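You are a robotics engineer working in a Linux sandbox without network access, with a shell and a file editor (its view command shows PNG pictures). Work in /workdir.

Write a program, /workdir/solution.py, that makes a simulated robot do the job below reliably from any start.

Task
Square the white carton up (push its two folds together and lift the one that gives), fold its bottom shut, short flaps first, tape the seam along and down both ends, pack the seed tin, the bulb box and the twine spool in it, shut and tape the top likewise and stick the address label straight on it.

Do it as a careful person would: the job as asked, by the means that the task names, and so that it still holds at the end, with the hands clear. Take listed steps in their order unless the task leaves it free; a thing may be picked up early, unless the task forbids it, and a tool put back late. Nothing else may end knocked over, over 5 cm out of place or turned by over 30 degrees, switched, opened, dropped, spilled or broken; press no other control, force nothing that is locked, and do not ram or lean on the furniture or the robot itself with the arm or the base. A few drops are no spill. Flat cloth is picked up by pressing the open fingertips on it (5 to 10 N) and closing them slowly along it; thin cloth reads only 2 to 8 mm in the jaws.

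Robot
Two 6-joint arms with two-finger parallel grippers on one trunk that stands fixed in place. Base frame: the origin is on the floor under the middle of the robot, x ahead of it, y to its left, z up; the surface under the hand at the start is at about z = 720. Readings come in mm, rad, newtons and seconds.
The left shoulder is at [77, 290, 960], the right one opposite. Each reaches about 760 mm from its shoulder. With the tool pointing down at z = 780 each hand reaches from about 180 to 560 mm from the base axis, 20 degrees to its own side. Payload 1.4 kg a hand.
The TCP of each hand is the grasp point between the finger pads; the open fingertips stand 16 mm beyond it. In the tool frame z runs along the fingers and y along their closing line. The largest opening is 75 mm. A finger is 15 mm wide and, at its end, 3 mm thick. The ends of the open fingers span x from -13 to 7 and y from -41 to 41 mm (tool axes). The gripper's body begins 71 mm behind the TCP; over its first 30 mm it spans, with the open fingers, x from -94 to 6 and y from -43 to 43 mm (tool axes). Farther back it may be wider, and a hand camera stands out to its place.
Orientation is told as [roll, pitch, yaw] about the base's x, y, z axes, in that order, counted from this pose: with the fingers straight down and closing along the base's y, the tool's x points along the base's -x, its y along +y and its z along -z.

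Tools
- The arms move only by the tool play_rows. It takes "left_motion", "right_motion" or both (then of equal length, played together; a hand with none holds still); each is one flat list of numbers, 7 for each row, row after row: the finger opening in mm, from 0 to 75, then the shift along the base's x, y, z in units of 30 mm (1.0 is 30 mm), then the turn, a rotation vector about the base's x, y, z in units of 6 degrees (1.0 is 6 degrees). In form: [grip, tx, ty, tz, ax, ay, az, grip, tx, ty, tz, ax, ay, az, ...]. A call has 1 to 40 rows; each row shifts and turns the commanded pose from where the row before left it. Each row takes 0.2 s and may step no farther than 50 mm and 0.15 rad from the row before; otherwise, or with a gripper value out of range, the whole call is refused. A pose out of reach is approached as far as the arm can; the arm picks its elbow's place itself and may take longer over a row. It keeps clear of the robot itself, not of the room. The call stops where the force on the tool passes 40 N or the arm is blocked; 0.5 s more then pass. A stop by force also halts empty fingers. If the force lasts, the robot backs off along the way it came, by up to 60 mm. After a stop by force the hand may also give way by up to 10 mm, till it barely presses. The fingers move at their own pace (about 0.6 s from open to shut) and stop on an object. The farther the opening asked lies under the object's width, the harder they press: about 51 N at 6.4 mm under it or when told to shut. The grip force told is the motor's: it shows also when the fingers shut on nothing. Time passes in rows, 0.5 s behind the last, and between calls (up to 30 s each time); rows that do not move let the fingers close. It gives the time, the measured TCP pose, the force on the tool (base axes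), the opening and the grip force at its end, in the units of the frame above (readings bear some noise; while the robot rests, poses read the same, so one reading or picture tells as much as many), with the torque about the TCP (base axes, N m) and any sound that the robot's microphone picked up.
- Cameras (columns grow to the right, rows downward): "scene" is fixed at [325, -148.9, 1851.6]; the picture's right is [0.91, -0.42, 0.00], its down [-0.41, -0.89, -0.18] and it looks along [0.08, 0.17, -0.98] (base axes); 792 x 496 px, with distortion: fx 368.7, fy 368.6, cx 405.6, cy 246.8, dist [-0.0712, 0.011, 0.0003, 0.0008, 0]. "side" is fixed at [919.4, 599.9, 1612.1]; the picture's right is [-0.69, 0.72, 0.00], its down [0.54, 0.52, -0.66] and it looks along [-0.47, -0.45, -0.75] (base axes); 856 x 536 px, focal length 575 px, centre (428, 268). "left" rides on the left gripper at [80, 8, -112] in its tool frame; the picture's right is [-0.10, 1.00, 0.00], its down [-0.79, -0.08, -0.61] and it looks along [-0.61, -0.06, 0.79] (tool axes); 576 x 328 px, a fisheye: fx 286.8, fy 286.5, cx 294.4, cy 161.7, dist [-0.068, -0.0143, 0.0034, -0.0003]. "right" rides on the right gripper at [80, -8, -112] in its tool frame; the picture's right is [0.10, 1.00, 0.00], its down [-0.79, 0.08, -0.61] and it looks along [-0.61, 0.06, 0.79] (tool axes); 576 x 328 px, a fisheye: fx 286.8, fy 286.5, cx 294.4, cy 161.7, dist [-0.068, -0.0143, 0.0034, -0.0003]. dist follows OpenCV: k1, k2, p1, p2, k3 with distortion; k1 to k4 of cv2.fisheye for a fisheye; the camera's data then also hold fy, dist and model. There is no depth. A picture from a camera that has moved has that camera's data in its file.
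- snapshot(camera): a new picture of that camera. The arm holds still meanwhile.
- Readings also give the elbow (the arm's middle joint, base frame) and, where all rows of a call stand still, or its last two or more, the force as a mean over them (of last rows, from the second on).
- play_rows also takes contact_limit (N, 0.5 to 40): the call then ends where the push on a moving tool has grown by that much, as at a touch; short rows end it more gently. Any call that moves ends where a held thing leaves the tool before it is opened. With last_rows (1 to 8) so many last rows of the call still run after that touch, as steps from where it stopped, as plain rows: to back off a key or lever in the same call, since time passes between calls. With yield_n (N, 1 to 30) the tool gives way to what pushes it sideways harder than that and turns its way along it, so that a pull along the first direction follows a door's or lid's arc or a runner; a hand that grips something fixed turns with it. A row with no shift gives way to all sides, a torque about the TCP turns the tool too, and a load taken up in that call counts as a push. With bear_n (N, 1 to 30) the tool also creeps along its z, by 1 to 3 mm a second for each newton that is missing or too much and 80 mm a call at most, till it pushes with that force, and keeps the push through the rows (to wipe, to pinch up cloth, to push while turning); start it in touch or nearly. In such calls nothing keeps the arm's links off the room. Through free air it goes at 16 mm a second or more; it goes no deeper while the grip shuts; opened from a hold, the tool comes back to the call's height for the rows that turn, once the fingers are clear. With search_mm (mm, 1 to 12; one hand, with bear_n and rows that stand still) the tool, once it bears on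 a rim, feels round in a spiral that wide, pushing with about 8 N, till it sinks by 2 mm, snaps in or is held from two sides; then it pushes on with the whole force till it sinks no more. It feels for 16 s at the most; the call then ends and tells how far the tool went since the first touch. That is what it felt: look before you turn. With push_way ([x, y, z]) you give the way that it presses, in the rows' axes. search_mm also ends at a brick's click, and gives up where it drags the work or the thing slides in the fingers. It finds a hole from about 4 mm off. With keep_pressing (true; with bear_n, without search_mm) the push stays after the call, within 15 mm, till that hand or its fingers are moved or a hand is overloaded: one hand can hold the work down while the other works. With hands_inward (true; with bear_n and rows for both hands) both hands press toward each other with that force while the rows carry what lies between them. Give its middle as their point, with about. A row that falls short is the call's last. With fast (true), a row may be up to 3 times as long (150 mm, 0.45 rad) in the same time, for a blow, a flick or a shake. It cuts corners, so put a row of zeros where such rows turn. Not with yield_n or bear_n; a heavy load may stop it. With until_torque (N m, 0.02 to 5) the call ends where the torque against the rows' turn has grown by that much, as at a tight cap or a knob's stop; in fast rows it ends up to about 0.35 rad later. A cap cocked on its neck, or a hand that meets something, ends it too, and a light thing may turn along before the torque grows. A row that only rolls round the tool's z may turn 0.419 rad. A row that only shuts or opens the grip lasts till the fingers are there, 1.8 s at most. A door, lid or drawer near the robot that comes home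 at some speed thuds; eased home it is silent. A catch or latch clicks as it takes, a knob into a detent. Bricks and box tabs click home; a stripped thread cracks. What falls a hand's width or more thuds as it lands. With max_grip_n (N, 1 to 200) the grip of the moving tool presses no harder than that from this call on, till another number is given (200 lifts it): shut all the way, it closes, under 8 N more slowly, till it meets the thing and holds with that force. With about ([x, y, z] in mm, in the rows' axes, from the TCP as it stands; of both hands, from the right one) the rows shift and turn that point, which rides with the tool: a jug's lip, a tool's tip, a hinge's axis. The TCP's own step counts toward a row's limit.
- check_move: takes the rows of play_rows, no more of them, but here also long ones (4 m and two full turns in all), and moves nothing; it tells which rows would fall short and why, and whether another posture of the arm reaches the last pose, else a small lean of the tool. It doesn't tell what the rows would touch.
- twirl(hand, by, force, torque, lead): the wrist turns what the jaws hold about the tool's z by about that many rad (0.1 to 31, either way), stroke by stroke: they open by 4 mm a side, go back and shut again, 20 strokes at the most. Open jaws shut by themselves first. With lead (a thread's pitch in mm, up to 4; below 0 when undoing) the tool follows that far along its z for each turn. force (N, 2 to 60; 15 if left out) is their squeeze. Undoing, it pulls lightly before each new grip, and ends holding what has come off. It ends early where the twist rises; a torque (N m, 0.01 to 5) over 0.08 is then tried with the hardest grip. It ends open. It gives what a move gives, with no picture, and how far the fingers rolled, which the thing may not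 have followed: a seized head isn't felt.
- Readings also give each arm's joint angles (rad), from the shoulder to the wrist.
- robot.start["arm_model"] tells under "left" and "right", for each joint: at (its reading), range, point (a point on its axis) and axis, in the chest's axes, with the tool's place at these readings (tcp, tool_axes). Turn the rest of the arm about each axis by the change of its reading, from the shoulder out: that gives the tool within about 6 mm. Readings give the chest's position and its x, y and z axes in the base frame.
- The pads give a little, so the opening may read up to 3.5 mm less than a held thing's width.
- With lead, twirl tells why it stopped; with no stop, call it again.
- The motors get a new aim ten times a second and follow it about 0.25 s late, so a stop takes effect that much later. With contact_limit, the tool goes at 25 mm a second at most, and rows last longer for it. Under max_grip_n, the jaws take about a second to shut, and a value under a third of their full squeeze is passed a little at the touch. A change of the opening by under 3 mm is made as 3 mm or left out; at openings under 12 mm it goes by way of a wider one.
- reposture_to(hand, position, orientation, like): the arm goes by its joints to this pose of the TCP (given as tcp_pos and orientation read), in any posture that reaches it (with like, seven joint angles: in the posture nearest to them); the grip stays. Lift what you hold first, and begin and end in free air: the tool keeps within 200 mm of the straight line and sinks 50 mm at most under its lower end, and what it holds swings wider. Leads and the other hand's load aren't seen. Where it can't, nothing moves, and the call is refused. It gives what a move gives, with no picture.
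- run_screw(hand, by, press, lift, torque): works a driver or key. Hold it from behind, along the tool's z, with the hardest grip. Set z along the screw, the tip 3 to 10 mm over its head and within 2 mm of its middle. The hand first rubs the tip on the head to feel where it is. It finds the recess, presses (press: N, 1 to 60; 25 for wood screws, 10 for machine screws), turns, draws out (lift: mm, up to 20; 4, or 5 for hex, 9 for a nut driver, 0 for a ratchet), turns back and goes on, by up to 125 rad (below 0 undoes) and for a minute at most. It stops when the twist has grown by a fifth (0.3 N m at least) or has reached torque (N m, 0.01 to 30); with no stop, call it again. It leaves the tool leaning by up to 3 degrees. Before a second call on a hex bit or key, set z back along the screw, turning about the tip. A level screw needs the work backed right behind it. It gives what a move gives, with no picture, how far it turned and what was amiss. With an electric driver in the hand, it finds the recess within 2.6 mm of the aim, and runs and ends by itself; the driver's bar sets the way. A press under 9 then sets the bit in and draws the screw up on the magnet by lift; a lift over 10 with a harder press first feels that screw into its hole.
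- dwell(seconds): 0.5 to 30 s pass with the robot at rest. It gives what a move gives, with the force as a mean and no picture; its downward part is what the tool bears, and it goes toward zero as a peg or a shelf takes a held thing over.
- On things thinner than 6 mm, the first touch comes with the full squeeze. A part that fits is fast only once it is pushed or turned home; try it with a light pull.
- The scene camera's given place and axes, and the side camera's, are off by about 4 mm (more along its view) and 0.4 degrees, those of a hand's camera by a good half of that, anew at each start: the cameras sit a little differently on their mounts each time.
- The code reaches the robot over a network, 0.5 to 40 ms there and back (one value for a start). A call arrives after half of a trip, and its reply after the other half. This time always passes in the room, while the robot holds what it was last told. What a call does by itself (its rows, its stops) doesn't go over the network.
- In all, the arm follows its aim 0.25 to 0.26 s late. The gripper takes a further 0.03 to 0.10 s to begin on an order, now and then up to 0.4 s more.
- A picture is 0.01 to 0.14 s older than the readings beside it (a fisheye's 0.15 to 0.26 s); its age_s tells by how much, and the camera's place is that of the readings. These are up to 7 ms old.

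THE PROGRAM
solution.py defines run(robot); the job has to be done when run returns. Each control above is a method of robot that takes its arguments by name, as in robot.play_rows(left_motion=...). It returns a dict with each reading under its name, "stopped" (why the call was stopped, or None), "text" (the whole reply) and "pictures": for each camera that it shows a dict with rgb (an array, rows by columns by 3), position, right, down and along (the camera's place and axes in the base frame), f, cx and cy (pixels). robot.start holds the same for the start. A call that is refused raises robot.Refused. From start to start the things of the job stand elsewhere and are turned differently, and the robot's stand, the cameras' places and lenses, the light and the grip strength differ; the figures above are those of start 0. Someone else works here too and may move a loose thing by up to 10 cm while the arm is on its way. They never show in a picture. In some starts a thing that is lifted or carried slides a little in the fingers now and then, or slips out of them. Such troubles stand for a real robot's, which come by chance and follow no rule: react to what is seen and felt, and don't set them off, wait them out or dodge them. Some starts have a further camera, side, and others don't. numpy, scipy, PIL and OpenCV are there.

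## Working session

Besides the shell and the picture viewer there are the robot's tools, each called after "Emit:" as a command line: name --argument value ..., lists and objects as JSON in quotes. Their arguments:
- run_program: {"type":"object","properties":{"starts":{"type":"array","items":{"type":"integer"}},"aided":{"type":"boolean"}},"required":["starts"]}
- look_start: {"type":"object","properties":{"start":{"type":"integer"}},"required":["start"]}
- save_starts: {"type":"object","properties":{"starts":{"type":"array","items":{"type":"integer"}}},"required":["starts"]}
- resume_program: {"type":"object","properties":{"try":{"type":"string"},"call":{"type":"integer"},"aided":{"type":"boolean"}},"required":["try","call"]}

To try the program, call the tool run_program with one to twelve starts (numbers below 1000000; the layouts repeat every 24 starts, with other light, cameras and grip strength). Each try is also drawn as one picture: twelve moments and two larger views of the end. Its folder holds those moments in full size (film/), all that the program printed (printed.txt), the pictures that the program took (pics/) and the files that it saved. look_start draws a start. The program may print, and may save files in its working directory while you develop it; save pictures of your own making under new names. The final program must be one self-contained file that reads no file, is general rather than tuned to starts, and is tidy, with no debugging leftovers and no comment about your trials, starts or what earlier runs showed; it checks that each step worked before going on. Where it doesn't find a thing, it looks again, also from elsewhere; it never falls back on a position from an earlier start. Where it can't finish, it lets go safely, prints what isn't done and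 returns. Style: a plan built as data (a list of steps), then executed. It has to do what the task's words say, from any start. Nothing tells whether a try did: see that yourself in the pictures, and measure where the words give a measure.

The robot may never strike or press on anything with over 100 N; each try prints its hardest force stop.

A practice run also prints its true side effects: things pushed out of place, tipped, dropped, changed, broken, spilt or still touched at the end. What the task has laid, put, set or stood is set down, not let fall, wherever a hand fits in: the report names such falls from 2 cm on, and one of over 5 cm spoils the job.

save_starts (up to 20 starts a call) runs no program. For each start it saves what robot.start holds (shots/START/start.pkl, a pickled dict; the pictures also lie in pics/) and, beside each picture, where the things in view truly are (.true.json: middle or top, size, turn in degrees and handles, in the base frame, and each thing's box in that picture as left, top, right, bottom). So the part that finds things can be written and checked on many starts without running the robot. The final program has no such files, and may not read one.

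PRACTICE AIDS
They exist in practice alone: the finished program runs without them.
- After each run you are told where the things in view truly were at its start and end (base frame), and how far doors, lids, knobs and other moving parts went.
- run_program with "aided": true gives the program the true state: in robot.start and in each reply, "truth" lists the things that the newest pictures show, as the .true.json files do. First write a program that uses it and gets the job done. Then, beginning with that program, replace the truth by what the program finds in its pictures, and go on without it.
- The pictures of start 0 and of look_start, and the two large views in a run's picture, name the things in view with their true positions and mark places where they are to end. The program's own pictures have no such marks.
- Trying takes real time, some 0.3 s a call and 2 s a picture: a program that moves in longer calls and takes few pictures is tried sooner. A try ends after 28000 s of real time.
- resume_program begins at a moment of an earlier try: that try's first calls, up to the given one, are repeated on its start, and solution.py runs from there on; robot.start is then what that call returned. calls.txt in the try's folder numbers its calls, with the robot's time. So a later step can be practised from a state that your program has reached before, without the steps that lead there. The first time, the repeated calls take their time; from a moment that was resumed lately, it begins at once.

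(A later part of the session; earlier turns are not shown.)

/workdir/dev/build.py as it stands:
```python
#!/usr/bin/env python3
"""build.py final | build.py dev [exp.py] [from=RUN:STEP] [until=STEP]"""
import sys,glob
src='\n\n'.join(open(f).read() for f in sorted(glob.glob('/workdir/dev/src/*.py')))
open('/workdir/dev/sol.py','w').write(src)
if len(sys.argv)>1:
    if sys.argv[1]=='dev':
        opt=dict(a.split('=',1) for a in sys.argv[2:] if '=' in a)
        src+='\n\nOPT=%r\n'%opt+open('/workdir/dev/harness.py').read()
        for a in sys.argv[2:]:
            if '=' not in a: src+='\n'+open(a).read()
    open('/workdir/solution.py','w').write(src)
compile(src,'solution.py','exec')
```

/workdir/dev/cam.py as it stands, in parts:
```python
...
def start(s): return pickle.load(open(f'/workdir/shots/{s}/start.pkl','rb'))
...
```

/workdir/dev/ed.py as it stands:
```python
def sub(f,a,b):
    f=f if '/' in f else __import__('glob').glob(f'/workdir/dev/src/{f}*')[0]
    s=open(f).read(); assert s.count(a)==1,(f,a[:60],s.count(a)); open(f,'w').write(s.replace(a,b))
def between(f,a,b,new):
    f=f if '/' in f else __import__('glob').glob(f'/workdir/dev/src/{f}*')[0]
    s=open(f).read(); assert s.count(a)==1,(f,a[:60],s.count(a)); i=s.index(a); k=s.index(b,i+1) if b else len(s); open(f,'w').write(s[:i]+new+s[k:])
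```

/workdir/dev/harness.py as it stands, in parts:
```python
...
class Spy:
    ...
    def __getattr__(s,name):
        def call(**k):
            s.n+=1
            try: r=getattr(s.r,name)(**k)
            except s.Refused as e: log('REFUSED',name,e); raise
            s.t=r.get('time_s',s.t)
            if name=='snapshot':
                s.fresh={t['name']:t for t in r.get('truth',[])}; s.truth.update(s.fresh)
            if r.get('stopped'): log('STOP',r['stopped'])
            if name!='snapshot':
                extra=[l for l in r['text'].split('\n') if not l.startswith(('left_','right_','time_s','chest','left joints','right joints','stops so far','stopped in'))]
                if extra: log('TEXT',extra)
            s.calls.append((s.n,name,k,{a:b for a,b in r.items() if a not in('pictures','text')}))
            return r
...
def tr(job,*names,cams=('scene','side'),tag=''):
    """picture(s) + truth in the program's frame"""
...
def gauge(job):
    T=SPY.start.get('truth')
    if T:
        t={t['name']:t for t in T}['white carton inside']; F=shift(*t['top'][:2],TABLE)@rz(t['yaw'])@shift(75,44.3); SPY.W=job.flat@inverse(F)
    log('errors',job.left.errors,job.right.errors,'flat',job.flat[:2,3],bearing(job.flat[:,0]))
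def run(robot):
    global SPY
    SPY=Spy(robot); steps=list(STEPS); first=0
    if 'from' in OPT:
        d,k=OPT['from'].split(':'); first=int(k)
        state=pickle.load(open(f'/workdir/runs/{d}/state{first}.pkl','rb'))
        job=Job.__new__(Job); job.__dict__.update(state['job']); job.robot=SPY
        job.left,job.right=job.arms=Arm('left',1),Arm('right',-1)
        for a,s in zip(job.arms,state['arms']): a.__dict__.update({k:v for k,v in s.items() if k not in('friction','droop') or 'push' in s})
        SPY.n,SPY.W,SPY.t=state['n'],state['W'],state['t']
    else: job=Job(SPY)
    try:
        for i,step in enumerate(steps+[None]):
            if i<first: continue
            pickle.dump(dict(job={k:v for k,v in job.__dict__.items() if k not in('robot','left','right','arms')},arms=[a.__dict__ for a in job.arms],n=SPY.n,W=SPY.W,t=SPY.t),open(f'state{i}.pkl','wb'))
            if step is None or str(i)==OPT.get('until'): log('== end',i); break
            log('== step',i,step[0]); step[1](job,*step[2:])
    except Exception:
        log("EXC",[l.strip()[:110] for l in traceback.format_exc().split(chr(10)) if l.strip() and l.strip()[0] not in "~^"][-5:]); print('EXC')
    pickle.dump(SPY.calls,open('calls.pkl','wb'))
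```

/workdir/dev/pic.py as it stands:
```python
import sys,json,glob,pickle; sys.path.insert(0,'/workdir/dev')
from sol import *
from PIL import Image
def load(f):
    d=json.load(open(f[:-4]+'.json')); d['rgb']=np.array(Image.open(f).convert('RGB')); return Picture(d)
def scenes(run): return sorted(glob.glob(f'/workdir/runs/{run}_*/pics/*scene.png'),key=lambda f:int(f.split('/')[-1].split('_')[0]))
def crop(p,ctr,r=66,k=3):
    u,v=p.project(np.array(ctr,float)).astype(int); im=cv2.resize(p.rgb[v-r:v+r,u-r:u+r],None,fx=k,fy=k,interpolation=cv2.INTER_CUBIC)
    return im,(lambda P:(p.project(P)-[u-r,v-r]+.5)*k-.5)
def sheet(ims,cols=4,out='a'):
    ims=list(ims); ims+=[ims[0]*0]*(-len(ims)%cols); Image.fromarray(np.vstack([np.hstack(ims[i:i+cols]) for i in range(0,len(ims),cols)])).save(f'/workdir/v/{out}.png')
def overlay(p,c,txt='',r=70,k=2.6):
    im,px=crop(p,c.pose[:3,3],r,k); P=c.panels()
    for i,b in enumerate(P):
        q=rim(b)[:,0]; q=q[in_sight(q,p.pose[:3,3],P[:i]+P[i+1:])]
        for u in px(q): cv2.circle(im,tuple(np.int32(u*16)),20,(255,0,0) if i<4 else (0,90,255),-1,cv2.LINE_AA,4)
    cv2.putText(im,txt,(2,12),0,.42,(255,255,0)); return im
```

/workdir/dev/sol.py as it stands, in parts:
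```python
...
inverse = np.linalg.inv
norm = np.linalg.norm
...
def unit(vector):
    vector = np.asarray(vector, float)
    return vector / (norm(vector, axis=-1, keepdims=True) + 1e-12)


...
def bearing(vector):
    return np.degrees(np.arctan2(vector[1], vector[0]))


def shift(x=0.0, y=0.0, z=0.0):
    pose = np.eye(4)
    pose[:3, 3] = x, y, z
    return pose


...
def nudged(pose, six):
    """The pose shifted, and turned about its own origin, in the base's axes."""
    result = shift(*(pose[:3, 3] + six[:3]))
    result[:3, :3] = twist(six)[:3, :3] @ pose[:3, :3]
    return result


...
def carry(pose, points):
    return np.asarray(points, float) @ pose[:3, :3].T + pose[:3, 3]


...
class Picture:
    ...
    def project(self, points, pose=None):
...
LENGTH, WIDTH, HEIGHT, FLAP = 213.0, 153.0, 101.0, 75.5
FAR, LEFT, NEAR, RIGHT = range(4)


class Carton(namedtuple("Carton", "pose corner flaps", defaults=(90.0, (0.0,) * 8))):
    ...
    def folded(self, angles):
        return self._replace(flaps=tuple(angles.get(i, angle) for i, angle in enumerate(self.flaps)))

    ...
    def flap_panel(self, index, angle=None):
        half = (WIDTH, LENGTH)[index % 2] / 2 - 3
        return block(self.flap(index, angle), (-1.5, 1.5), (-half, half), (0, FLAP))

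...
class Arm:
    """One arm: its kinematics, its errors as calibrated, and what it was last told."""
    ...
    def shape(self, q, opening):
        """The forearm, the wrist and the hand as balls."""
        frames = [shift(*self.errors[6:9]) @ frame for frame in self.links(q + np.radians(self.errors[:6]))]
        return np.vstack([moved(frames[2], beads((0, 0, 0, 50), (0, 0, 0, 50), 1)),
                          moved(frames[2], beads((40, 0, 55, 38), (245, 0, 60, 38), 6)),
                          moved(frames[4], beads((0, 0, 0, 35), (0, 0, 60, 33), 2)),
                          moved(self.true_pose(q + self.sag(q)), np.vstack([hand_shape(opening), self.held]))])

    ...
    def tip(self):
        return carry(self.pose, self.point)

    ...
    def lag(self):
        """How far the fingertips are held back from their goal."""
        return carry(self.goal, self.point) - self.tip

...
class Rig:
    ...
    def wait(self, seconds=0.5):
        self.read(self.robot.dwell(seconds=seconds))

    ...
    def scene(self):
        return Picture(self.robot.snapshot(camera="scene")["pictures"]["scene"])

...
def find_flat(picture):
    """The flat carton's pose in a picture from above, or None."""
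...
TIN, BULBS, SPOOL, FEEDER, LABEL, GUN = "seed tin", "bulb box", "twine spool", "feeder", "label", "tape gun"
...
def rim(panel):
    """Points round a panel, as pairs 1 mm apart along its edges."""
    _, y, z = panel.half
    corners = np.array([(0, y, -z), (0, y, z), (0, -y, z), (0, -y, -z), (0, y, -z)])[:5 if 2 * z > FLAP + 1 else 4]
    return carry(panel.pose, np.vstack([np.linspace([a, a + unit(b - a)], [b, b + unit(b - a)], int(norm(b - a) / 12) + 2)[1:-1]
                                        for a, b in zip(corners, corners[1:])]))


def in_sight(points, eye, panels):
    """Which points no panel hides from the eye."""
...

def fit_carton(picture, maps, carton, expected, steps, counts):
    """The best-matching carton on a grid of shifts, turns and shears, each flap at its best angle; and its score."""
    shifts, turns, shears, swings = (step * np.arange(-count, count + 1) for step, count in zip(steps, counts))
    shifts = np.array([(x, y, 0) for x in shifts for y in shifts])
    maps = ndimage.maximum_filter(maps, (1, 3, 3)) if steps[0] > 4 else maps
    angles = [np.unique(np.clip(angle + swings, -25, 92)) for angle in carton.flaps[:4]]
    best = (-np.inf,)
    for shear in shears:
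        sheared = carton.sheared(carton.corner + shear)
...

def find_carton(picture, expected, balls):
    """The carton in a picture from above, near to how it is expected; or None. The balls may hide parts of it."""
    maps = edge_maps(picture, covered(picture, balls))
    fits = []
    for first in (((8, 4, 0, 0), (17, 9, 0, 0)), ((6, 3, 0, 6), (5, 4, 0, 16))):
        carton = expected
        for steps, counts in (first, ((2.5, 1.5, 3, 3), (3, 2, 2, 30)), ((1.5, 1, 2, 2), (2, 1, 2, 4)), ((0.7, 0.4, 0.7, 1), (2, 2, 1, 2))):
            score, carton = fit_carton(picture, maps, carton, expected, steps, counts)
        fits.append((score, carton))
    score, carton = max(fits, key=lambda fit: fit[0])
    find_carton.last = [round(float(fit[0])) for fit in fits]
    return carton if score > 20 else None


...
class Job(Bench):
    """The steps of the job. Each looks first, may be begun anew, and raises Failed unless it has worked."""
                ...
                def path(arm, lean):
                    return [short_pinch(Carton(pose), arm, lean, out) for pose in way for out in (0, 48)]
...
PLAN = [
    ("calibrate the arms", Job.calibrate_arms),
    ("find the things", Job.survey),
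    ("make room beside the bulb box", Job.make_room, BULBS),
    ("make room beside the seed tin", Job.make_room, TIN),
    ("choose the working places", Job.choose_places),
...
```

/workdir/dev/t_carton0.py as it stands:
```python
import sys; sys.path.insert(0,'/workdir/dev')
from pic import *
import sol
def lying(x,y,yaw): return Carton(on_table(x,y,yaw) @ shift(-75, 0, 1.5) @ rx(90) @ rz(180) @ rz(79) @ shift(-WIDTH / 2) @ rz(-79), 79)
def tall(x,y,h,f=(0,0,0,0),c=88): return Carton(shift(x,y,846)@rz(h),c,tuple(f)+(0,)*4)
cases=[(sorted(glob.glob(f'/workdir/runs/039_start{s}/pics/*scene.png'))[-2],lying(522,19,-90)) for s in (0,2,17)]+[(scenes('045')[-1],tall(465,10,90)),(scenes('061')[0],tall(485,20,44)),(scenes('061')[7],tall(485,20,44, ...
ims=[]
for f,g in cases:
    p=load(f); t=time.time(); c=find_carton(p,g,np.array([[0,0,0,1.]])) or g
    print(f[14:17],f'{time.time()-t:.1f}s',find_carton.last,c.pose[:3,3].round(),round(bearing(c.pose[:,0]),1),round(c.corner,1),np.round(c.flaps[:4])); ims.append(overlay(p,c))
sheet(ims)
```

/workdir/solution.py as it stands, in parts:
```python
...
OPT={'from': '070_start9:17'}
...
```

View /workdir/v/a.png

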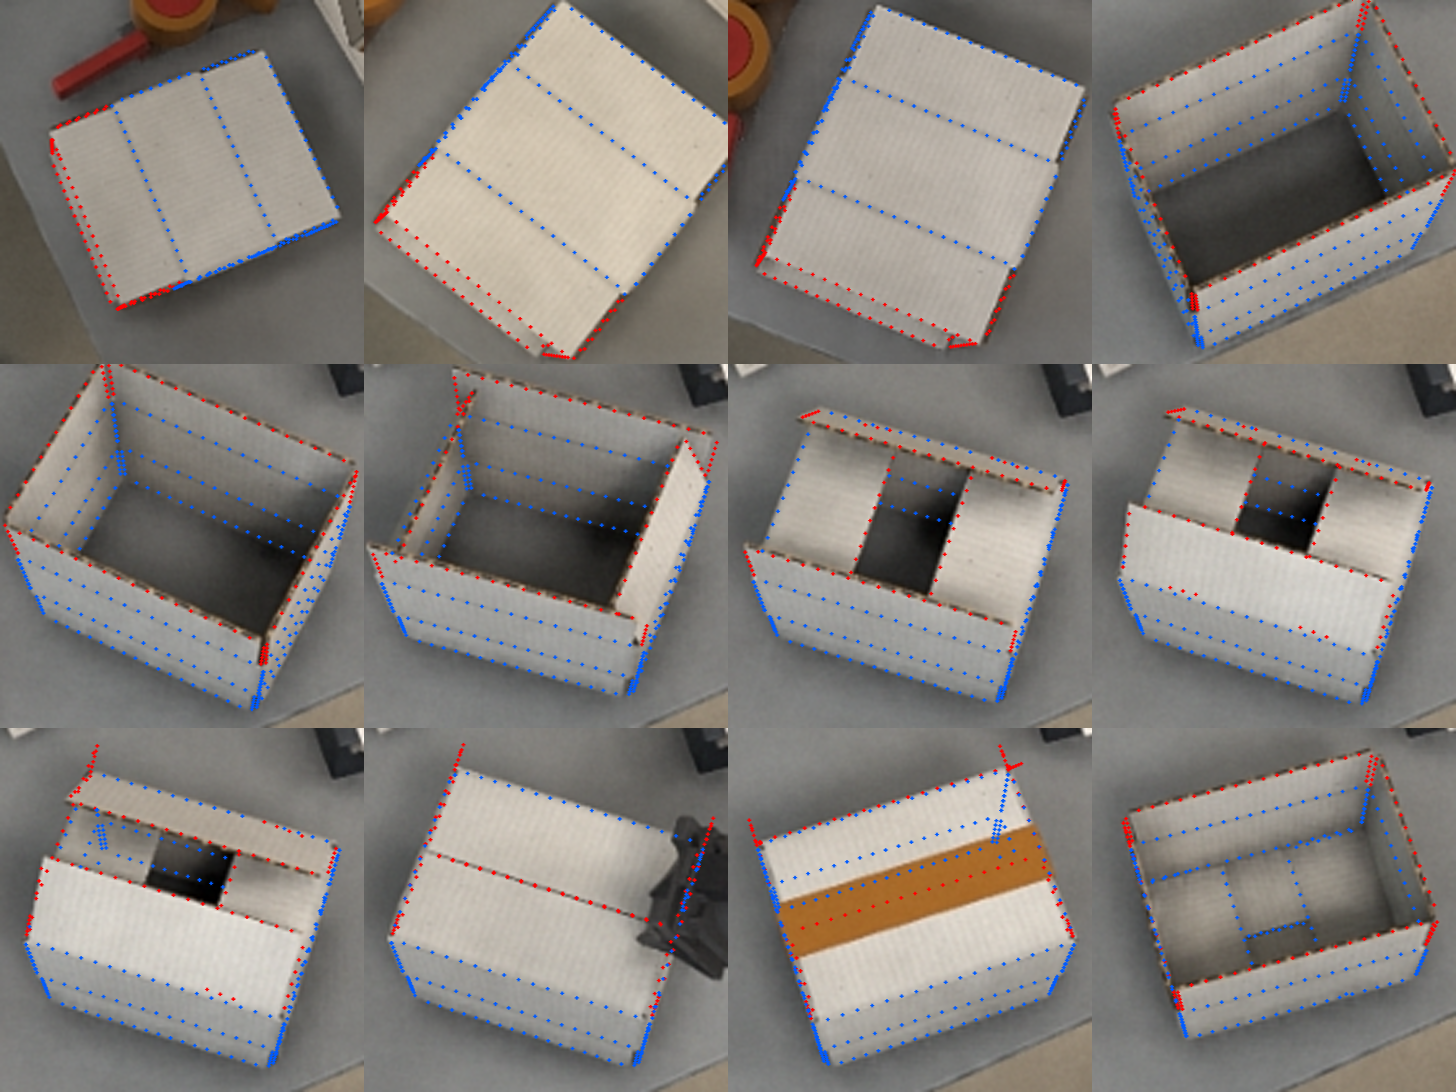

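```bash
cd /workdir; python3 - <<'E'
import sys; sys.path.insert(0,'dev')
from ed import *
between('40','def fit_carton','def find_carton','''def carton_edges(picture, carton, angles):
    """The edge points in sight, and their weights for the body and for each flap at each of its angles."""
    panels = carton.panels()
    parts = list(enumerate(panels))[4:] + [(i, carton.flap_panel(i, a)) for i in range(4) for a in angles[i]]
    rims = [rim(panel) for _, panel in parts]
    rims = [r[in_sight(r[:, 0], picture.pose[:3, 3], panels[:i] + panels[i + 1:])] for (i, _), r in zip(parts, rims)]
    rims[:8] = [np.vstack(rims[:8])]
    points, body = np.vstack(rims), slice(len(rims[0]))
    pixels = picture.project(points[:, 0])
    along = picture.project(points[:, 1]) - pixels
    # Edges that fall on the body's in the picture add little.
    crowd = (np.exp(-cdist(pixels, pixels[body]) ** 2 / 8) * (unit(along) @ unit(along[body]).T) ** 4).sum(1)
    crowd[body.stop:] = 1 + 4 * crowd[body.stop:]
    weights = norm(along, axis=1) / norm(along, axis=1).max() / crowd
    return points, np.float32(np.repeat(np.eye(len(rims)), [len(r) for r in rims], 0) * weights[:, None])


def fit_carton(picture, maps, carton, expected, steps, counts):
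    """The best-matching carton on a grid of shifts, turns and shears, each flap at its best angle; and its score."""
    shifts, turns, shears, swings = (step * np.arange(-count, count + 1) for step, count in zip(steps, counts))
    shifts = np.array([(x, y, 0) for x in shifts for y in shifts])
    maps = ndimage.maximum_filter(maps, (1, 3, 3)) if steps[0] > 4 else maps
    angles = [np.unique([SHUT] if angle == SHUT else np.clip(angle + swings, -25, 89)) for angle in carton.flaps[:4]]
    best = (-np.inf,)
    for shear in shears:
        sheared = carton.sheared(carton.corner + shear)
        edges, weights = carton_edges(picture, sheared, angles)
        for turn in turns:
            pose = nudged(sheared.pose, np.array([0, 0, 0, 0, 0, turn]))
            points = carry(pose @ inverse(sheared.pose), edges)
            direction = np.round(bearing(np.diff(picture.project(points), axis=1)[:, 0].T) / 15) % 12
            pixels = picture.project(points[:, 0] + shifts[:, None]).clip(0, np.array(maps.shape[:0:-1]) - 1)
            pixels[..., 1] += direction * maps.shape[1]
            scores = cv2.remap(maps.reshape(-1, maps.shape[2]), np.float32(pixels), None, cv2.INTER_LINEAR) @ weights
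            body, *flaps = np.split(scores, np.cumsum([1, *map(len, angles[:3])]), 1)
            flaps = [score - np.minimum(abs(a - usual) / 16, 2) for score, a, usual in zip(flaps, angles, expected.flaps)]
            total = body[:, 0] + sum(score.max(1) for score in flaps) - abs(sheared.corner - expected.corner) / 8
            at = total.argmax()
            if total[at] > best[0]:
                found = sheared.folded({i: float(angles[i][flaps[i][at].argmax()]) for i in range(4)})
                best = total[at], found._replace(pose=shift(*shifts[at]) @ pose)
    return best


''')
sub('15','FAR, LEFT, NEAR, RIGHT = range(4)\n','FAR, LEFT, NEAR, RIGHT = range(4)\nSHUT = 90.0\n')
E
python3 dev/build.py; OMP_NUM_THREADS=1 python3 dev/t_carton0.py; grep -h '#' runs/061_start9/log.txt | sed -n '1p;8p;$p' | cut -c1-200;  grep -h '#' runs/065_start9/log.txt | sed -n '5p;10p' | cut -c1-200
```

```text
039 3.3s [47, 48] [534. 118. 797.] 87.4 81.3 [1. 0. 2. 0.]
039 3.4s [51, 51] [531.  99. 796.] 87.5 78.3 [1. 6. 0. 0.]
039 3.4s [53, 53] [530.  94. 797.] 88.9 79.0 [1. 8. 2. 0.]
045 4.9s [48, 47] [439.   1. 846.] 91.1 88.7 [ 4.  0. -2.  1.]
061 4.8s [50, 50] [493.  24. 846.] 41.4 86.7 [-4.  0.  5.  1.]
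061 4.8s [50, 50] [501.  14. 846.] 50.4 83.7 [18.  0. 24. -1.]
061 3.9s [49, 49] [510.  13. 846.] 48.5 89.7 [88.  0. 88. 32.]
062 4.0s [48, 48] [510.  12. 846.] 48.8 89.3 [85. 31. 88. 31.]
065 3.9s [50, 10] [507.  14. 846.] 48.5 91.0 [84. 45. 81. 42.]
065 1.4s [38, 38] [505.  17. 846.] 47.4 89.3 [90. 90. 90. 90.]
070 1.5s [24, 24] [474.  13. 846.] 84.5 88.7 [90. 90. 90. 90.]
074 4.6s [47, 47] [489.   7. 772.] 81.6 90.0 [-2.  1. -1.  1.]
[125 200s] #0 look | inside [498.9  27.2 891. ] yaw -139.0 tilt None 
[141 236s] #7 look | inside [509.8  23.2 891. ] yaw -130.0 tilt None 
[164 280s] #16 look | inside [509.8  13.2 891. ] yaw -132.0 tilt None 
[196 344s] #4 put | red tape gun [540.2 365.2 749. ] yaw -62.0 tilt 0 [720.0, 778.0] h[480.3 439.2 749. ]
[224 391s] #9 above bb=90.3 bt=0.9 bw=90.1 fb=90.3 ft=1 lb=90 rb=90 rw=89.9 | inside [505.8  17.2 891. ] yaw -133.0 tilt None 
```

```bash
cd /workdir; python3 - <<'E'
import sys; sys.path.insert(0,'dev')
from ed import *
sub('40','def carton_edges(picture, carton, angles):','def carton_edges(picture, carton, angles, searching):')
sub('40','1 + 4 * crowd[body.stop:]','1 + 4 * searching * crowd[body.stop:]')
sub('40','carton_edges(picture, sheared, angles)','carton_edges(picture, sheared, angles, swings.max() > 20)')
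sub('40','if score > 20 else','if score > 15 else')
between('dev/harness.py','def run(robot):',None,'''def brief(T,names=None):
    out=[]
    for n,t in sorted(T.items()):
        m=n.replace('white carton ','')
        if 'now' in t:
            if abs(t['now'])>2 and abs(t['now']-90)>1 and not names: out.append(''.join(w[0] for w in m.split()[:2])+f"={t['now']:.0f}")
        elif m in (names or ['inside']): out.append(f"{m} {carry(SPY.W,t.get('centre',t.get('top'))).round()} y{t.get('yaw')}"+(f" t{t['tilt']}" if t.get('tilt') else ''))
    return ' '.join(out)
def shot(tag,cams=None):
    cams=cams or (['side'] if 'side' in SPY.start['pictures'] or SPY.side else ['scene'])
    global log
    keep,log=log,lambda *a:None
    try: return tr(None,cams=cams,tag=tag)
    finally: log=keep
def wrap_method(cls,name,after):
    f=getattr(cls,name)
    def g(self,*a,**k):
        r=f(self,*a,**k); after(self,r,*a,**k); return r
    setattr(cls,name,g)
def told(j,*a,**k):
    c=j.carton; log('carton',c.pose[:2,3].round(),round(bearing(c.pose[:,0]),1),'c',round(c.corner),np.int32(c.flaps[:4]),getattr(find_carton,'last',''),'|',brief(SPY.fresh))
TRUE={TIN:TIN,BULBS:BULBS,SPOOL:SPOOL,GUN:'red tape gun',LABEL:'address label'}
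def told_thing(j,p,name):
    p=p@shift(-141,50) if name==GUN else p; log('see',p[:2,3].round(),round(bearing(p[:,0])),'|',brief(SPY.fresh,[TRUE[name]]))
def moved_note(j,r,*legs,**k):
    f=sys._getframe(2)
    while f.f_code.co_name in('travel','go','shut','park','g','bring','settle'): f=f.f_back
    name=f.f_code.co_name; arms=[a for a in j.arms if any(a in l for l in legs)]
    print(SPY.n,f'{SPY.t:.0f}s',name,f.f_lineno-f.f_code.co_firstlineno,*[f'{a.name[0]} {a.tip.round()} lag{a.lag.round()} w{a.width:.0f}' for a in arms],file=TRACE,flush=True)
    if name in OPT.get('film','').split(','): print('   #',SPY.k,brief(T:=shot(name,OPT.get('cams','').split(',') if 'cams' in OPT else None)),brief(T,OPT.get('watch','-').replace('_',' ').split(',')),file=TRACE,flush=True)
TRACE=open('trace.txt','w')
def run(robot):
    global SPY
    SPY=Spy(robot); first=0; SPY.side='side' in robot.start['pictures']
    wrap_method(Job,'see_carton',told); wrap_method(Job,'glimpse',told); wrap_method(Job,'see',told_thing); wrap_method(Job,'move',moved_note)
    if 'from' in OPT:
        d,k=OPT['from'].split(':'); first=int(k)
        state=pickle.load(open(__import__('glob').glob(f'/workdir/runs/{d}*/state{first}.pkl')[0],'rb'))
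        job=Job.__new__(Job); job.__dict__.update(thaw(state['job'])); job.robot=SPY
        job.left,job.right=job.arms=Arm('left',1),Arm('right',-1)
        for a,s in zip(job.arms,state['arms']): a.__dict__.update(s)
        for k,v in Job(SPY).__dict__.items() if 'left_width' in robot.start else (): job.__dict__.setdefault(k,v)
        SPY.n,SPY.W,SPY.t,SPY.side=state['n'],state['W'],state['t'],state['side']
    else: job=Job(SPY)
    for i,step in enumerate(PLAN+[None]):
        if i<first: continue
        if i>first: job.wait()
        pickle.dump(dict(job=freeze({k:v for k,v in job.__dict__.items() if k not in('robot','left','right','arms')}),arms=[a.__dict__ for a in job.arms],n=SPY.n,W=SPY.W,t=SPY.t,side=SPY.side),open(f'state{i}.pkl','wb'))
        if step is None or str(i)==OPT.get('until'): log('== end',i); break
        log('== step',i,step[0])
        try:
            if 'retry' in OPT: attempt(job,*step)
            else: step[1](job,*step[2:])
            if i==0: gauge(job)
        except Exception as e:
            log('EXC',repr(e),[f'{f.name}:{f.lineno}' for f in traceback.extract_tb(e.__traceback__)[1:] if f.name!='g']); print('EXC',i,e); shot('exc',['scene']+['side']*SPY.side); break
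    pickle.dump(SPY.calls,open('calls.pkl','wb'))
def freeze(v):
    if isinstance(v,(Carton,Block)): return ('@'+type(v).__name__,tuple(v))
    if isinstance(v,dict): return {k:freeze(x) for k,x in v.items()}
    return [freeze(x) for x in v] if isinstance(v,list) else v
def thaw(v):
    if isinstance(v,tuple) and v and isinstance(v[0],str) and v[0][0]=='@': return globals()[v[0][1:]](*v[1])
    if isinstance(v,dict): return {k:thaw(x) for k,x in v.items()}
    return [thaw(x) for x in v] if isinstance(v,list) else v
''')
sub('dev/harness.py',"if extra: log('TEXT',extra)","if extra: print('    ',extra,file=TRACE,flush=True)\n                if [l for l in extra if not l.startswith('heard') or 'thud' in l]: log('TEXT',extra)")
E
python3 dev/build.py dev film=lower_into watch=seed_tin,bulb_box,twine_spool
```

```text
(no output)
```

Emit:
run_program --starts '[0,3,5,9,13,22]' --aided true

```text
start 0: the program ran to its end; ended at 271 s after 145 calls; force stops 0; side effects: none; picture: runs/077_start0/film.png
truly, at the start (base frame, mm): white carton middle [476.0, 57.0, 722.0], turned -87.0 degrees; seed tin middle [485.0, -249.0, 734.0], turned 23.0 degrees; white carton inside top [432.0, 54.0, 798.0], turned -87.0 degrees; bulb box middle [499.0, -374.0, 740.0], turned 75.0 degrees; twine spool middle [468.0, 494.0, 740.0], turned 86.0 degrees; address label middle [682.0, -255.0, 795.0], turned -96.0 degrees; white carton back bottom flap middle [395.0, -98.0, 731.0], turned to 0.0 degrees (shut 90.0, open 0.0); white carton back wall middle [484.0, -93.0, 731.0], turned to 178.0 degrees (shut 90.0, open 0.0); white carton left bottom flap middle [390.0, 82.0, 728.0], turned to 0.0 degrees (shut 90.0, open 0.0); white carton front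 bottom flap middle [388.0, 52.0, 722.0], turned to 0.0 degrees (shut 90.0, open 0.0); white carton back top flap middle [572.0, -89.0, 731.0], turned to 0.0 degrees (shut 90.0, open 0.0); white carton left wall middle [475.0, 87.0, 728.0], turned to 2.0 degrees (shut 90.0, open 0.0); white carton left top flap middle [560.0, 91.0, 728.0], turned to 0.0 degrees (shut 90.0, open 0.0); white carton front top flap middle [565.0, 61.0, 722.0], turned to 0.0 degrees (shut 90.0, open 0.0); label feeder middle [708.0, -258.0, 757.0], turned -96.0 degrees; red tape gun middle [597.0, 334.0, 749.0], turned 7.0 degrees
truly, at the end (base frame, mm): white carton middle [536.0, 90.0, 722.0], turned -92.0 degrees; seed tin middle [395.0, -330.0, 734.0], turned -90.0 degrees; white carton inside top [492.0, 91.0, 798.0], turned -92.0 degrees; bulb box middle [499.0, -374.0, 740.0], turned 75.0 degrees; twine spool middle [468.0, 494.0, 740.0], turned 86.0 degrees; address label middle [682.0, -255.0, 795.0], turned -96.0 degrees; red tape gun middle [560.0, 551.0, 749.0], turned -44.0 degrees
truly, parts that move: white carton back bottom flap turns from 90 (shut) to 0 (open) degrees: 0 at the start, 0 to 0 on the way, 0 at the end; white carton back wall turns from 90 (shut) to 0 (open) degrees: 178 at the start, 178 to 178 on the way, 178 at the end; white carton left bottom flap turns from 90 (shut) to 0 (open) degrees: 0 at the start, 0 to 0 on the way, 0 at the end; white carton front bottom flap turns from 90 (shut) to 0 (open) degrees: 0 at the start, 0 to 0 on the way, 0 at the end; white carton back top flap turns from 90 (shut) to 0 (open) degrees: 0 at the start, 0 to 0 on the way, 0 at the end; white carton left wall turns from 90 (shut) to 0 (open) degrees: 2 at the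 start, 2 to 2 on the way, 2 at the end; white carton left top flap turns from 90 (shut) to 0 (open) degrees: 0 at the start, 0 to 0 on the way, 0 at the end; white carton front top flap turns from 90 (shut) to 0 (open) degrees: 0 at the start, 0 to 0 on the way, 0 at the end
EXC 6 the flat carton would not slide to its place

start 3: the program ran to its end; ended at 236 s after 121 calls; force stops 0; side effects: none; picture: runs/077_start3/film.png
truly, at the start (base frame, mm): seed tin middle [460.0, -340.0, 734.0], turned 32.0 degrees; white carton inside top [474.0, 19.0, 798.0], turned -97.0 degrees; bulb box middle [483.0, -466.0, 740.0], turned -84.0 degrees; twine spool middle [425.0, 387.0, 740.0], turned -47.0 degrees; address label middle [655.0, -378.0, 795.0], turned -118.0 degrees; white carton right bottom flap middle [411.0, -155.0, 724.0], turned to -0.0 degrees (shut 90.0, open 0.0); white carton back bottom flap middle [411.0, -124.0, 731.0], turned to 0.0 degrees (shut 90.0, open 0.0); white carton right wall middle [495.0, -166.0, 724.0], turned to 2.0 degrees (shut 90.0, open 0.0); white carton back wall middle [499.0, -136.0, 731.0], turned to 178.0 degrees (shut 90.0, open 0.0); white carton right top flap middle [579.0, -177.0, 724.0], turned to -0.0 degrees (shut 90.0, open 0.0); white carton back top flap middle [587.0, -147.0, 731.0], turned to 0.0 degrees (shut 90.0, open 0.0); white carton front bottom flap middle [430.0, 24.0, 722.0], turned to 0.0 degrees (shut 90.0, open 0.0); white carton left bottom flap middle [438.0, 54.0, 728.0], turned to 0.0 degrees (shut 90.0, open 0.0); label feeder middle [678.0, -391.0, 757.0], turned -118.0 degrees; white carton left wall middle [522.0, 43.0, 728.0], turned to 2.0 degrees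 (shut 90.0, open 0.0); white carton front top flap middle [607.0, 1.0, 722.0], turned to 0.0 degrees (shut 90.0, open 0.0)
truly, at the end (base frame, mm): seed tin middle [460.0, -340.0, 734.0], turned 32.0 degrees; white carton inside top [499.0, 103.0, 798.0], turned -92.0 degrees; bulb box middle [483.0, -466.0, 740.0], turned -84.0 degrees; twine spool middle [425.0, 387.0, 740.0], turned -47.0 degrees; address label middle [655.0, -378.0, 795.0], turned -118.0 degrees; red tape gun middle [500.0, 480.0, 749.0], turned -44.0 degrees
truly, parts that move: white carton right bottom flap turns from 90 (shut) to 0 (open) degrees: -0 at the start, -0 to -0 on the way, 0 at the end; white carton back bottom flap turns from 90 (shut) to 0 (open) degrees: 0 at the start, 0 to 0 on the way, 0 at the end; white carton right wall turns from 90 (shut) to 0 (open) degrees: 2 at the start, 2 to 2 on the way, 2 at the end; white carton back wall turns from 90 (shut) to 0 (open) degrees: 178 at the start, 178 to 178 on the way, 178 at the end; white carton right top flap turns from 90 (shut) to 0 (open) degrees: -0 at the start, -0 to -0 on the way, -0 at the end; white carton back top flap turns from 90 (shut) to 0 (open) degrees: 0 at the start, 0 to 0 on the way, 0 at the end; white carton front bottom flap turns from 90 (shut) to 0 (open) degrees: 0 at the start, 0 to 0 on the way, 0 at the end; white carton left bottom flap turns from 90 (shut) to 0 (open) degrees: 0 at the start, 0 to 0 on the way, 0 at the end
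EXC 6 the flat carton would not slide to its place

start 5: the program ran to its end; ended at 236 s after 121 calls; force stops 0; side effects: none; picture: runs/077_start5/film.png
truly, at the start (base frame, mm): seed tin middle [451.0, -375.0, 734.0], turned 19.0 degrees; white carton inside top [442.0, -5.0, 798.0], turned -82.0 degrees; bulb box middle [495.0, -510.0, 740.0], turned -162.0 degrees; twine spool middle [426.0, 403.0, 740.0], turned -136.0 degrees; address label middle [629.0, -378.0, 795.0], turned -114.0 degrees; white carton left bottom flap middle [398.0, 20.0, 728.0], turned to 0.0 degrees (shut 90.0, open 0.0); white carton front bottom flap middle [398.0, -11.0, 722.0], turned to 0.0 degrees (shut 90.0, open 0.0); white carton left wall middle [482.0, 32.0, 728.0], turned to 2.0 degrees (shut 90.0, open 0.0); white carton left top flap middle [566.0, 44.0, 728.0], turned to 0.0 degrees (shut 90.0, open 0.0); white carton back bottom flap middle [420.0, -159.0, 731.0], turned to 0.0 degrees (shut 90.0, open 0.0); white carton front top flap middle [574.0, 14.0, 722.0], turned to 0.0 degrees (shut 90.0, open 0.0); white carton back wall middle [508.0, -147.0, 731.0], turned to 178.0 degrees (shut 90.0, open 0.0); white carton right bottom flap middle [428.0, -188.0, 724.0], turned to -0.0 degrees (shut 90.0, open 0.0); white carton right wall middle [512.0, -177.0, 724.0], turned to 2.0 degrees (shut 90.0, open 0.0); white carton back top flap middle [596.0, -134.0, 731.0], turned to 0.0 degrees (shut 90.0, open 0.0); red tape gun middle [633.0, 241.0, 749.0], turned 11.0 degrees
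truly, at the end (base frame, mm): seed tin middle [451.0, -375.0, 734.0], turned 19.0 degrees; white carton inside top [495.0, 100.0, 798.0], turned -91.0 degrees; bulb box middle [495.0, -510.0, 740.0], turned -162.0 degrees; twine spool middle [426.0, 403.0, 740.0], turned -136.0 degrees; address label middle [629.0, -378.0, 795.0], turned -114.0 degrees; red tape gun middle [522.0, 479.0, 749.0], turned -44.0 degrees
truly, parts that move: white carton left bottom flap turns from 90 (shut) to 0 (open) degrees: 0 at the start, 0 to 0 on the way, 0 at the end; white carton front bottom flap turns from 90 (shut) to 0 (open) degrees: 0 at the start, 0 to 0 on the way, 0 at the end; white carton left wall turns from 90 (shut) to 0 (open) degrees: 2 at the start, 2 to 2 on the way, 2 at the end; white carton left top flap turns from 90 (shut) to 0 (open) degrees: 0 at the start, 0 to 0 on the way, 0 at the end; white carton back bottom flap turns from 90 (shut) to 0 (open) degrees: 0 at the start, 0 to 0 on the way, 0 at the end; white carton front top flap turns from 90 (shut) to 0 (open) degrees: 0 at the start, 0 to 0 on the way, 0 at the end; white carton back wall turns from 90 (shut) to 0 (open) degrees: 178 at the start, 178 to 178 on the way, 178 at the end; white carton right bottom flap turns from 90 (shut) to 0 (open) degrees: -0 at the start, -0 to -0 on the way, 0 at the end
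EXC 6 the flat carton would not slide to its place

start 9: the program ran to its end; ended at 270 s after 143 calls; force stops 0; side effects: none; picture: runs/077_start9/film.png
truly, at the start (base frame, mm): white carton middle [463.0, 48.0, 722.0], turned -80.0 degrees; seed tin middle [467.0, -377.0, 734.0], turned -94.0 degrees; white carton inside top [419.0, 40.0, 798.0], turned -80.0 degrees; bulb box middle [556.0, -482.0, 740.0], turned -179.0 degrees; twine spool middle [499.0, 547.0, 740.0], turned 79.0 degrees; address label middle [635.0, -251.0, 795.0], turned -99.0 degrees; red tape gun middle [598.0, 292.0, 749.0], turned 7.0 degrees
truly, at the end (base frame, mm): seed tin middle [467.0, -377.0, 734.0], turned -94.0 degrees; white carton inside top [508.0, 128.0, 798.0], turned -97.0 degrees; bulb box middle [489.0, -501.0, 740.0], turned 180.0 degrees; twine spool middle [499.0, 547.0, 740.0], turned 79.0 degrees; address label middle [635.0, -251.0, 795.0], turned -99.0 degrees; red tape gun middle [415.0, 474.0, 749.0], turned -74.0 degrees
truly, parts that move: white carton left wall turns from 90 (shut) to 0 (open) degrees: 2 at the start, 2 to 2 on the way, 2 at the end; white carton left top flap turns from 90 (shut) to 0 (open) degrees: 0 at the start, 0 to 0 on the way, 0 at the end; white carton front top flap turns from 90 (shut) to 0 (open) degrees: 0 at the start, 0 to 0 on the way, 0 at the end; white carton left bottom flap turns from 90 (shut) to 0 (open) degrees: 0 at the start, 0 to 0 on the way, 0 at the end; white carton front bottom flap turns from 90 (shut) to 0 (open) degrees: 0 at the start, 0 to 0 on the way, 0 at the end; white carton back wall turns from 90 (shut) to 0 (open) degrees: 178 at the start,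 178 to 178 on the way, 178 at the end; white carton back top flap turns from 90 (shut) to 0 (open) degrees: 0 at the start, 0 to 0 on the way, 0 at the end; white carton back bottom flap turns from 90 (shut) to 0 (open) degrees: 0 at the start, 0 to 0 on the way, 0 at the end
EXC 6 the flat carton would not slide to its place

start 13: the program ran to its end; ended at 16 s after 13 calls; force stops 0; side effects: none; picture: runs/077_start13/film.png
truly, at the start (base frame, mm): white carton middle [403.0, 0.0, 722.0], turned -92.0 degrees; seed tin middle [359.0, -512.0, 734.0], turned -133.0 degrees; white carton inside top [358.0, 2.0, 798.0], turned -92.0 degrees; bulb box middle [345.0, -626.0, 740.0], turned 168.0 degrees; twine spool middle [380.0, 401.0, 740.0], turned 134.0 degrees; address label middle [553.0, -380.0, 795.0], turned -79.0 degrees; red tape gun middle [442.0, 209.0, 749.0], turned 9.0 degrees; white carton left wall middle [404.0, 31.0, 728.0], turned to 2.0 degrees (shut 90.0, open 0.0); white carton left bottom flap middle [319.0, 33.0, 728.0], turned to 0.0 degrees (shut 90.0, open 0.0)
truly, at the end (base frame, mm): white carton middle [403.0, 0.0, 722.0], turned -92.0 degrees; seed tin middle [359.0, -512.0, 734.0], turned -133.0 degrees; white carton inside top [358.0, 2.0, 798.0], turned -92.0 degrees; bulb box middle [345.0, -626.0, 740.0], turned 168.0 degrees; twine spool middle [380.0, 401.0, 740.0], turned 134.0 degrees; address label middle [553.0, -380.0, 795.0], turned -79.0 degrees; white carton left bottom flap middle [319.0, 33.0, 728.0], turned to 0.0 degrees (shut 90.0, open 0.0); white carton front bottom flap middle [314.0, 3.0, 722.0], turned to 0.0 degrees (shut 90.0, open 0.0); white carton left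 wall middle [404.0, 31.0, 728.0], turned to 2.0 degrees (shut 90.0, open 0.0); white carton back bottom flap middle [310.0, -147.0, 731.0], turned to 0.0 degrees (shut 90.0, open 0.0); white carton left top flap middle [489.0, 28.0, 728.0], turned to 0.0 degrees (shut 90.0, open 0.0); white carton front top flap middle [492.0, -2.0, 722.0], turned to 0.0 degrees (shut 90.0, open 0.0); white carton back wall middle [399.0, -149.0, 731.0], turned to 178.0 degrees (shut 90.0, open 0.0); red tape gun middle [442.0, 209.0, 749.0], turned 9.0 degrees; white carton back top flap middle [488.0, -152.0, 731.0], turned to 0.0 degrees (shut 90.0, open 0.0); white carton right top flap middle [483.0, -182.0, 724.0], turned to -0.0 degrees (shut 90.0, open 0.0)
truly, parts that move: white carton left wall turns from 90 (shut) to 0 (open) degrees: 2 at the start, 2 to 2 on the way, 2 at the end; white carton left bottom flap turns from 90 (shut) to 0 (open) degrees: 0 at the start, 0 to 0 on the way, 0 at the end; white carton left top flap turns from 90 (shut) to 0 (open) degrees: 0 at the start, 0 to 0 on the way, 0 at the end; white carton front top flap turns from 90 (shut) to 0 (open) degrees: 0 at the start, 0 to 0 on the way, 0 at the end; white carton front bottom flap turns from 90 (shut) to 0 (open) degrees: 0 at the start, 0 to 0 on the way, 0 at the end; white carton back wall turns from 90 (shut) to 0 (open) degrees: 178 at the start, 178 to 178 on the way, 178 at the end; white carton back top flap turns from 90 (shut) to 0 (open) degrees: 0 at the start, 0 to 0 on the way, 0 at the end; white carton back bottom flap turns from 90 (shut) to 0 (open) degrees: 0 at the start, 0 to 0 on the way, 0 at the end
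EXC 0 a move was stopped (out of reach)

start 22: the program ran to its end; ended at 235 s after 124 calls; force stops 0; side effects: none; picture: runs/077_start22/film.png
truly, at the start (base frame, mm): white carton middle [510.0, 6.0, 722.0], turned -120.0 degrees; seed tin middle [417.0, -321.0, 734.0], turned -76.0 degrees; white carton inside top [472.0, 28.0, 798.0], turned -120.0 degrees; bulb box middle [399.0, -470.0, 740.0], turned -121.0 degrees; twine spool middle [445.0, 415.0, 740.0], turned 30.0 degrees; address label middle [599.0, -338.0, 795.0], turned -64.0 degrees; white carton right bottom flap middle [347.0, -108.0, 724.0], turned to -0.0 degrees (shut 90.0, open 0.0); white carton right wall middle [421.0, -150.0, 724.0], turned to 2.0 degrees (shut 90.0, open 0.0); white carton back bottom flap middle [359.0, -80.0, 731.0], turned to 0.0 degrees (shut 90.0, open 0.0); white carton back wall middle [436.0, -124.0, 731.0], turned to 178.0 degrees (shut 90.0, open 0.0); white carton right top flap middle [495.0, -192.0, 724.0], turned to -0.0 degrees (shut 90.0, open 0.0); white carton back top flap middle [513.0, -168.0, 731.0], turned to 0.0 degrees (shut 90.0, open 0.0); white carton front bottom flap middle [433.0, 50.0, 722.0], turned to 0.0 degrees (shut 90.0, open 0.0); label feeder middle [622.0, -327.0, 757.0], turned -64.0 degrees; red tape gun middle [593.0, 272.0, 749.0], turned -9.0 degrees; white carton left bottom flap middle [452.0, 75.0, 728.0], turned to 0.0 degrees (shut 90.0, open 0.0)
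truly, at the end (base frame, mm): seed tin middle [417.0, -321.0, 734.0], turned -76.0 degrees; white carton inside top [498.0, 105.0, 798.0], turned -93.0 degrees; bulb box middle [399.0, -470.0, 740.0], turned -121.0 degrees; twine spool middle [445.0, 415.0, 740.0], turned 30.0 degrees; address label middle [599.0, -338.0, 795.0], turned -64.0 degrees
truly, parts that move: white carton right bottom flap turns from 90 (shut) to 0 (open) degrees: -0 at the start, -0 to -0 on the way, -0 at the end; white carton right wall turns from 90 (shut) to 0 (open) degrees: 2 at the start, 2 to 2 on the way, 2 at the end; white carton back bottom flap turns from 90 (shut) to 0 (open) degrees: 0 at the start, 0 to 0 on the way, 0 at the end; white carton back wall turns from 90 (shut) to 0 (open) degrees: 178 at the start, 178 to 178 on the way, 178 at the end; white carton right top flap turns from 90 (shut) to 0 (open) degrees: -0 at the start, -0 to -0 on the way, -0 at the end; white carton back top flap turns from 90 (shut) to 0 (open) degrees: 0 at the start, 0 to 0 on the way, 0 at the end; white carton front bottom flap turns from 90 (shut) to 0 (open) degrees: 0 at the start, 0 to 0 on the way, 0 at the end; white carton left bottom flap turns from 90 (shut) to 0 (open) degrees: 0 at the start, 0 to 0 on the way, 0 at the end
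EXC 6 the flat carton would not slide to its place
```

```bash
cd /workdir; cat > dev/sq <<'E'
#!/bin/bash
sed 's/  */ /g; s/\[ /[/g; s/ \]/]/g; s/\. / /g; s/\.\]/]/g; s/-0\b/0/g' | cut -c1-${W:-200}
E
chmod +x dev/sq; cat runs/077_start13/log.txt | W=330 dev/sq; cat runs/077_start13/trace.txt | dev/sq; grep -v step runs/077_start0/log.txt | dev/sq; tail -n 12 runs/077_start0/trace.txt | dev/sq; python3 - <<'E'
import sys; sys.path.insert(0,'/workdir/dev')
from pic import *
for s in (0,3,22):
    print([ (lambda F:(*F[:2,3].round().astype(int).tolist(),round(bearing(F[:,0]))))(find_flat(load(f))) for f in sorted(glob.glob(f'runs/077_start{s}/pics/*scene.png'))[-8:]])
E
```

```text
[0 0s] == step 0 calibrate the arms
[10 16s] TEXT ["left hand out of reach, approached as far as the arm can: row 10 (row 10: the arm would meet the robot's body; short by 28.0 mm and 0.122 rad)"]
[11 16s] EXC Failed('a move was stopped (out of reach)') ['calibrate_arms:1006', 'move:527']
4 9s calibrate_arms 11 l [403 134 848] lag[-1 -1 0] w75
7 12s calibrate_arms 11 l [365 58 857] lag[0 4 2] w75
 ["left hand out of reach, approached as far as the arm can: row 10 (row 10: the arm would meet the robot's body; short by 28.0 mm and 0.122 rad)"]
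[53 79s] errors [0.7 0.9 0.7 4.2 0 -3.7 24.7 3.9 -4 2.7 0.2 0.5 0.1 0.1 0.1] [-1.1 0.2 0.2 1.4 -4.5 1.6 14.5 0 2.1 1 2.1 0.5 0.1 0 0.1] flat [484.6 -10.8] -86.94505929249755
[56 81s] see [686 -246] -5 | address label [687 -247 795] y-96.0
[57 81s] see [490 -240] 23 | seed tin [490 -241 734] y23.0
[58 81s] see [506 -364] 73 | bulb box [504 -366 740] y75.0
[59 81s] see [472 501] 63 | twine spool [472 502 740] y86.0
[60 81s] see [602 342] 8 | 
[62 83s] see [506 -365] 73 | bulb box [504 -366 740] y75.0
[64 84s] see [490 -240] 25 | seed tin [490 -241 734] y23.0
[85 118s] see [401 -321] 89 | seed tin [400 -322 734] y-90.0
[88 121s] see [603 342] 8 | 
[143 271s] EXC Failed('the flat carton would not slide to its place') ['place_flat:1260']
130 232s slide 10 l [533 120 789] lag[-3 5 -1] w0 r [534 -68 786] lag[-5 3 2] w0
131 236s slide 11 l [220 529 988] lag[2 -1 -4] w0 r [233 -528 1001] lag[1 0 -7] w0
133 244s slide 7 l [533 116 800] lag[3 0 -2] w0 r [533 -74 801] lag[4 1 -4] w0
134 246s slide 8 l [522 119 726] lag[14 -2 1] w0 r [526 -76 730] lag[12 2 -2] w0
135 247s slide 9 l [521 120 728] lag[9 5 0] w0 r [525 -71 732] lag[4 6 -4] w0
136 249s slide 10 l [531 121 788] lag[-1 5 0] w0 r [536 -64 788] lag[-7 -1 0] w0
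137 254s slide 11 l [218 530 985] lag[4 -1 -1] w0 r [234 -529 1000] lag[-1 1 -7] w0
139 261s slide 7 l [535 117 798] lag[2 1 0] w0 r [534 -73 799] lag[4 0 -1] w0
140 263s slide 8 l [522 121 726] lag[14 -3 2] w0 r [526 -75 730] lag[12 2 -2] w0
141 265s slide 9 l [522 122 728] lag[8 4 0] w0 r [526 -72 732] lag[4 7 -4] w0
142 266s slide 10 l [533 120 789] lag[-3 5 -1] w0 r [534 -64 788] lag[-5 -1 0] w0
143 271s slide 11 l [220 530 984] lag[2 -2 0] w0 r [234 -531 1001] lag[0 3 -7] w0
[(485, -11, -87), (535, 19, -91), (536, 20, -91), (536, 21, -92), (537, 21, -92), (537, 22, -92), (537, 22, -92), (538, 22, -92)]
[(508, -68, -98), (540, 12, -92), (540, 16, -92), (540, 18, -93), (540, 18, -93), (540, 19, -93), (540, 19, -93), (540, 20, -92)]
[(473, -62, -120), (537, 21, -96), (536, 23, -94), (537, 23, -94), (537, 24, -94), (537, 24, -93), (537, 24, -93), (538, 24, -93)]
```

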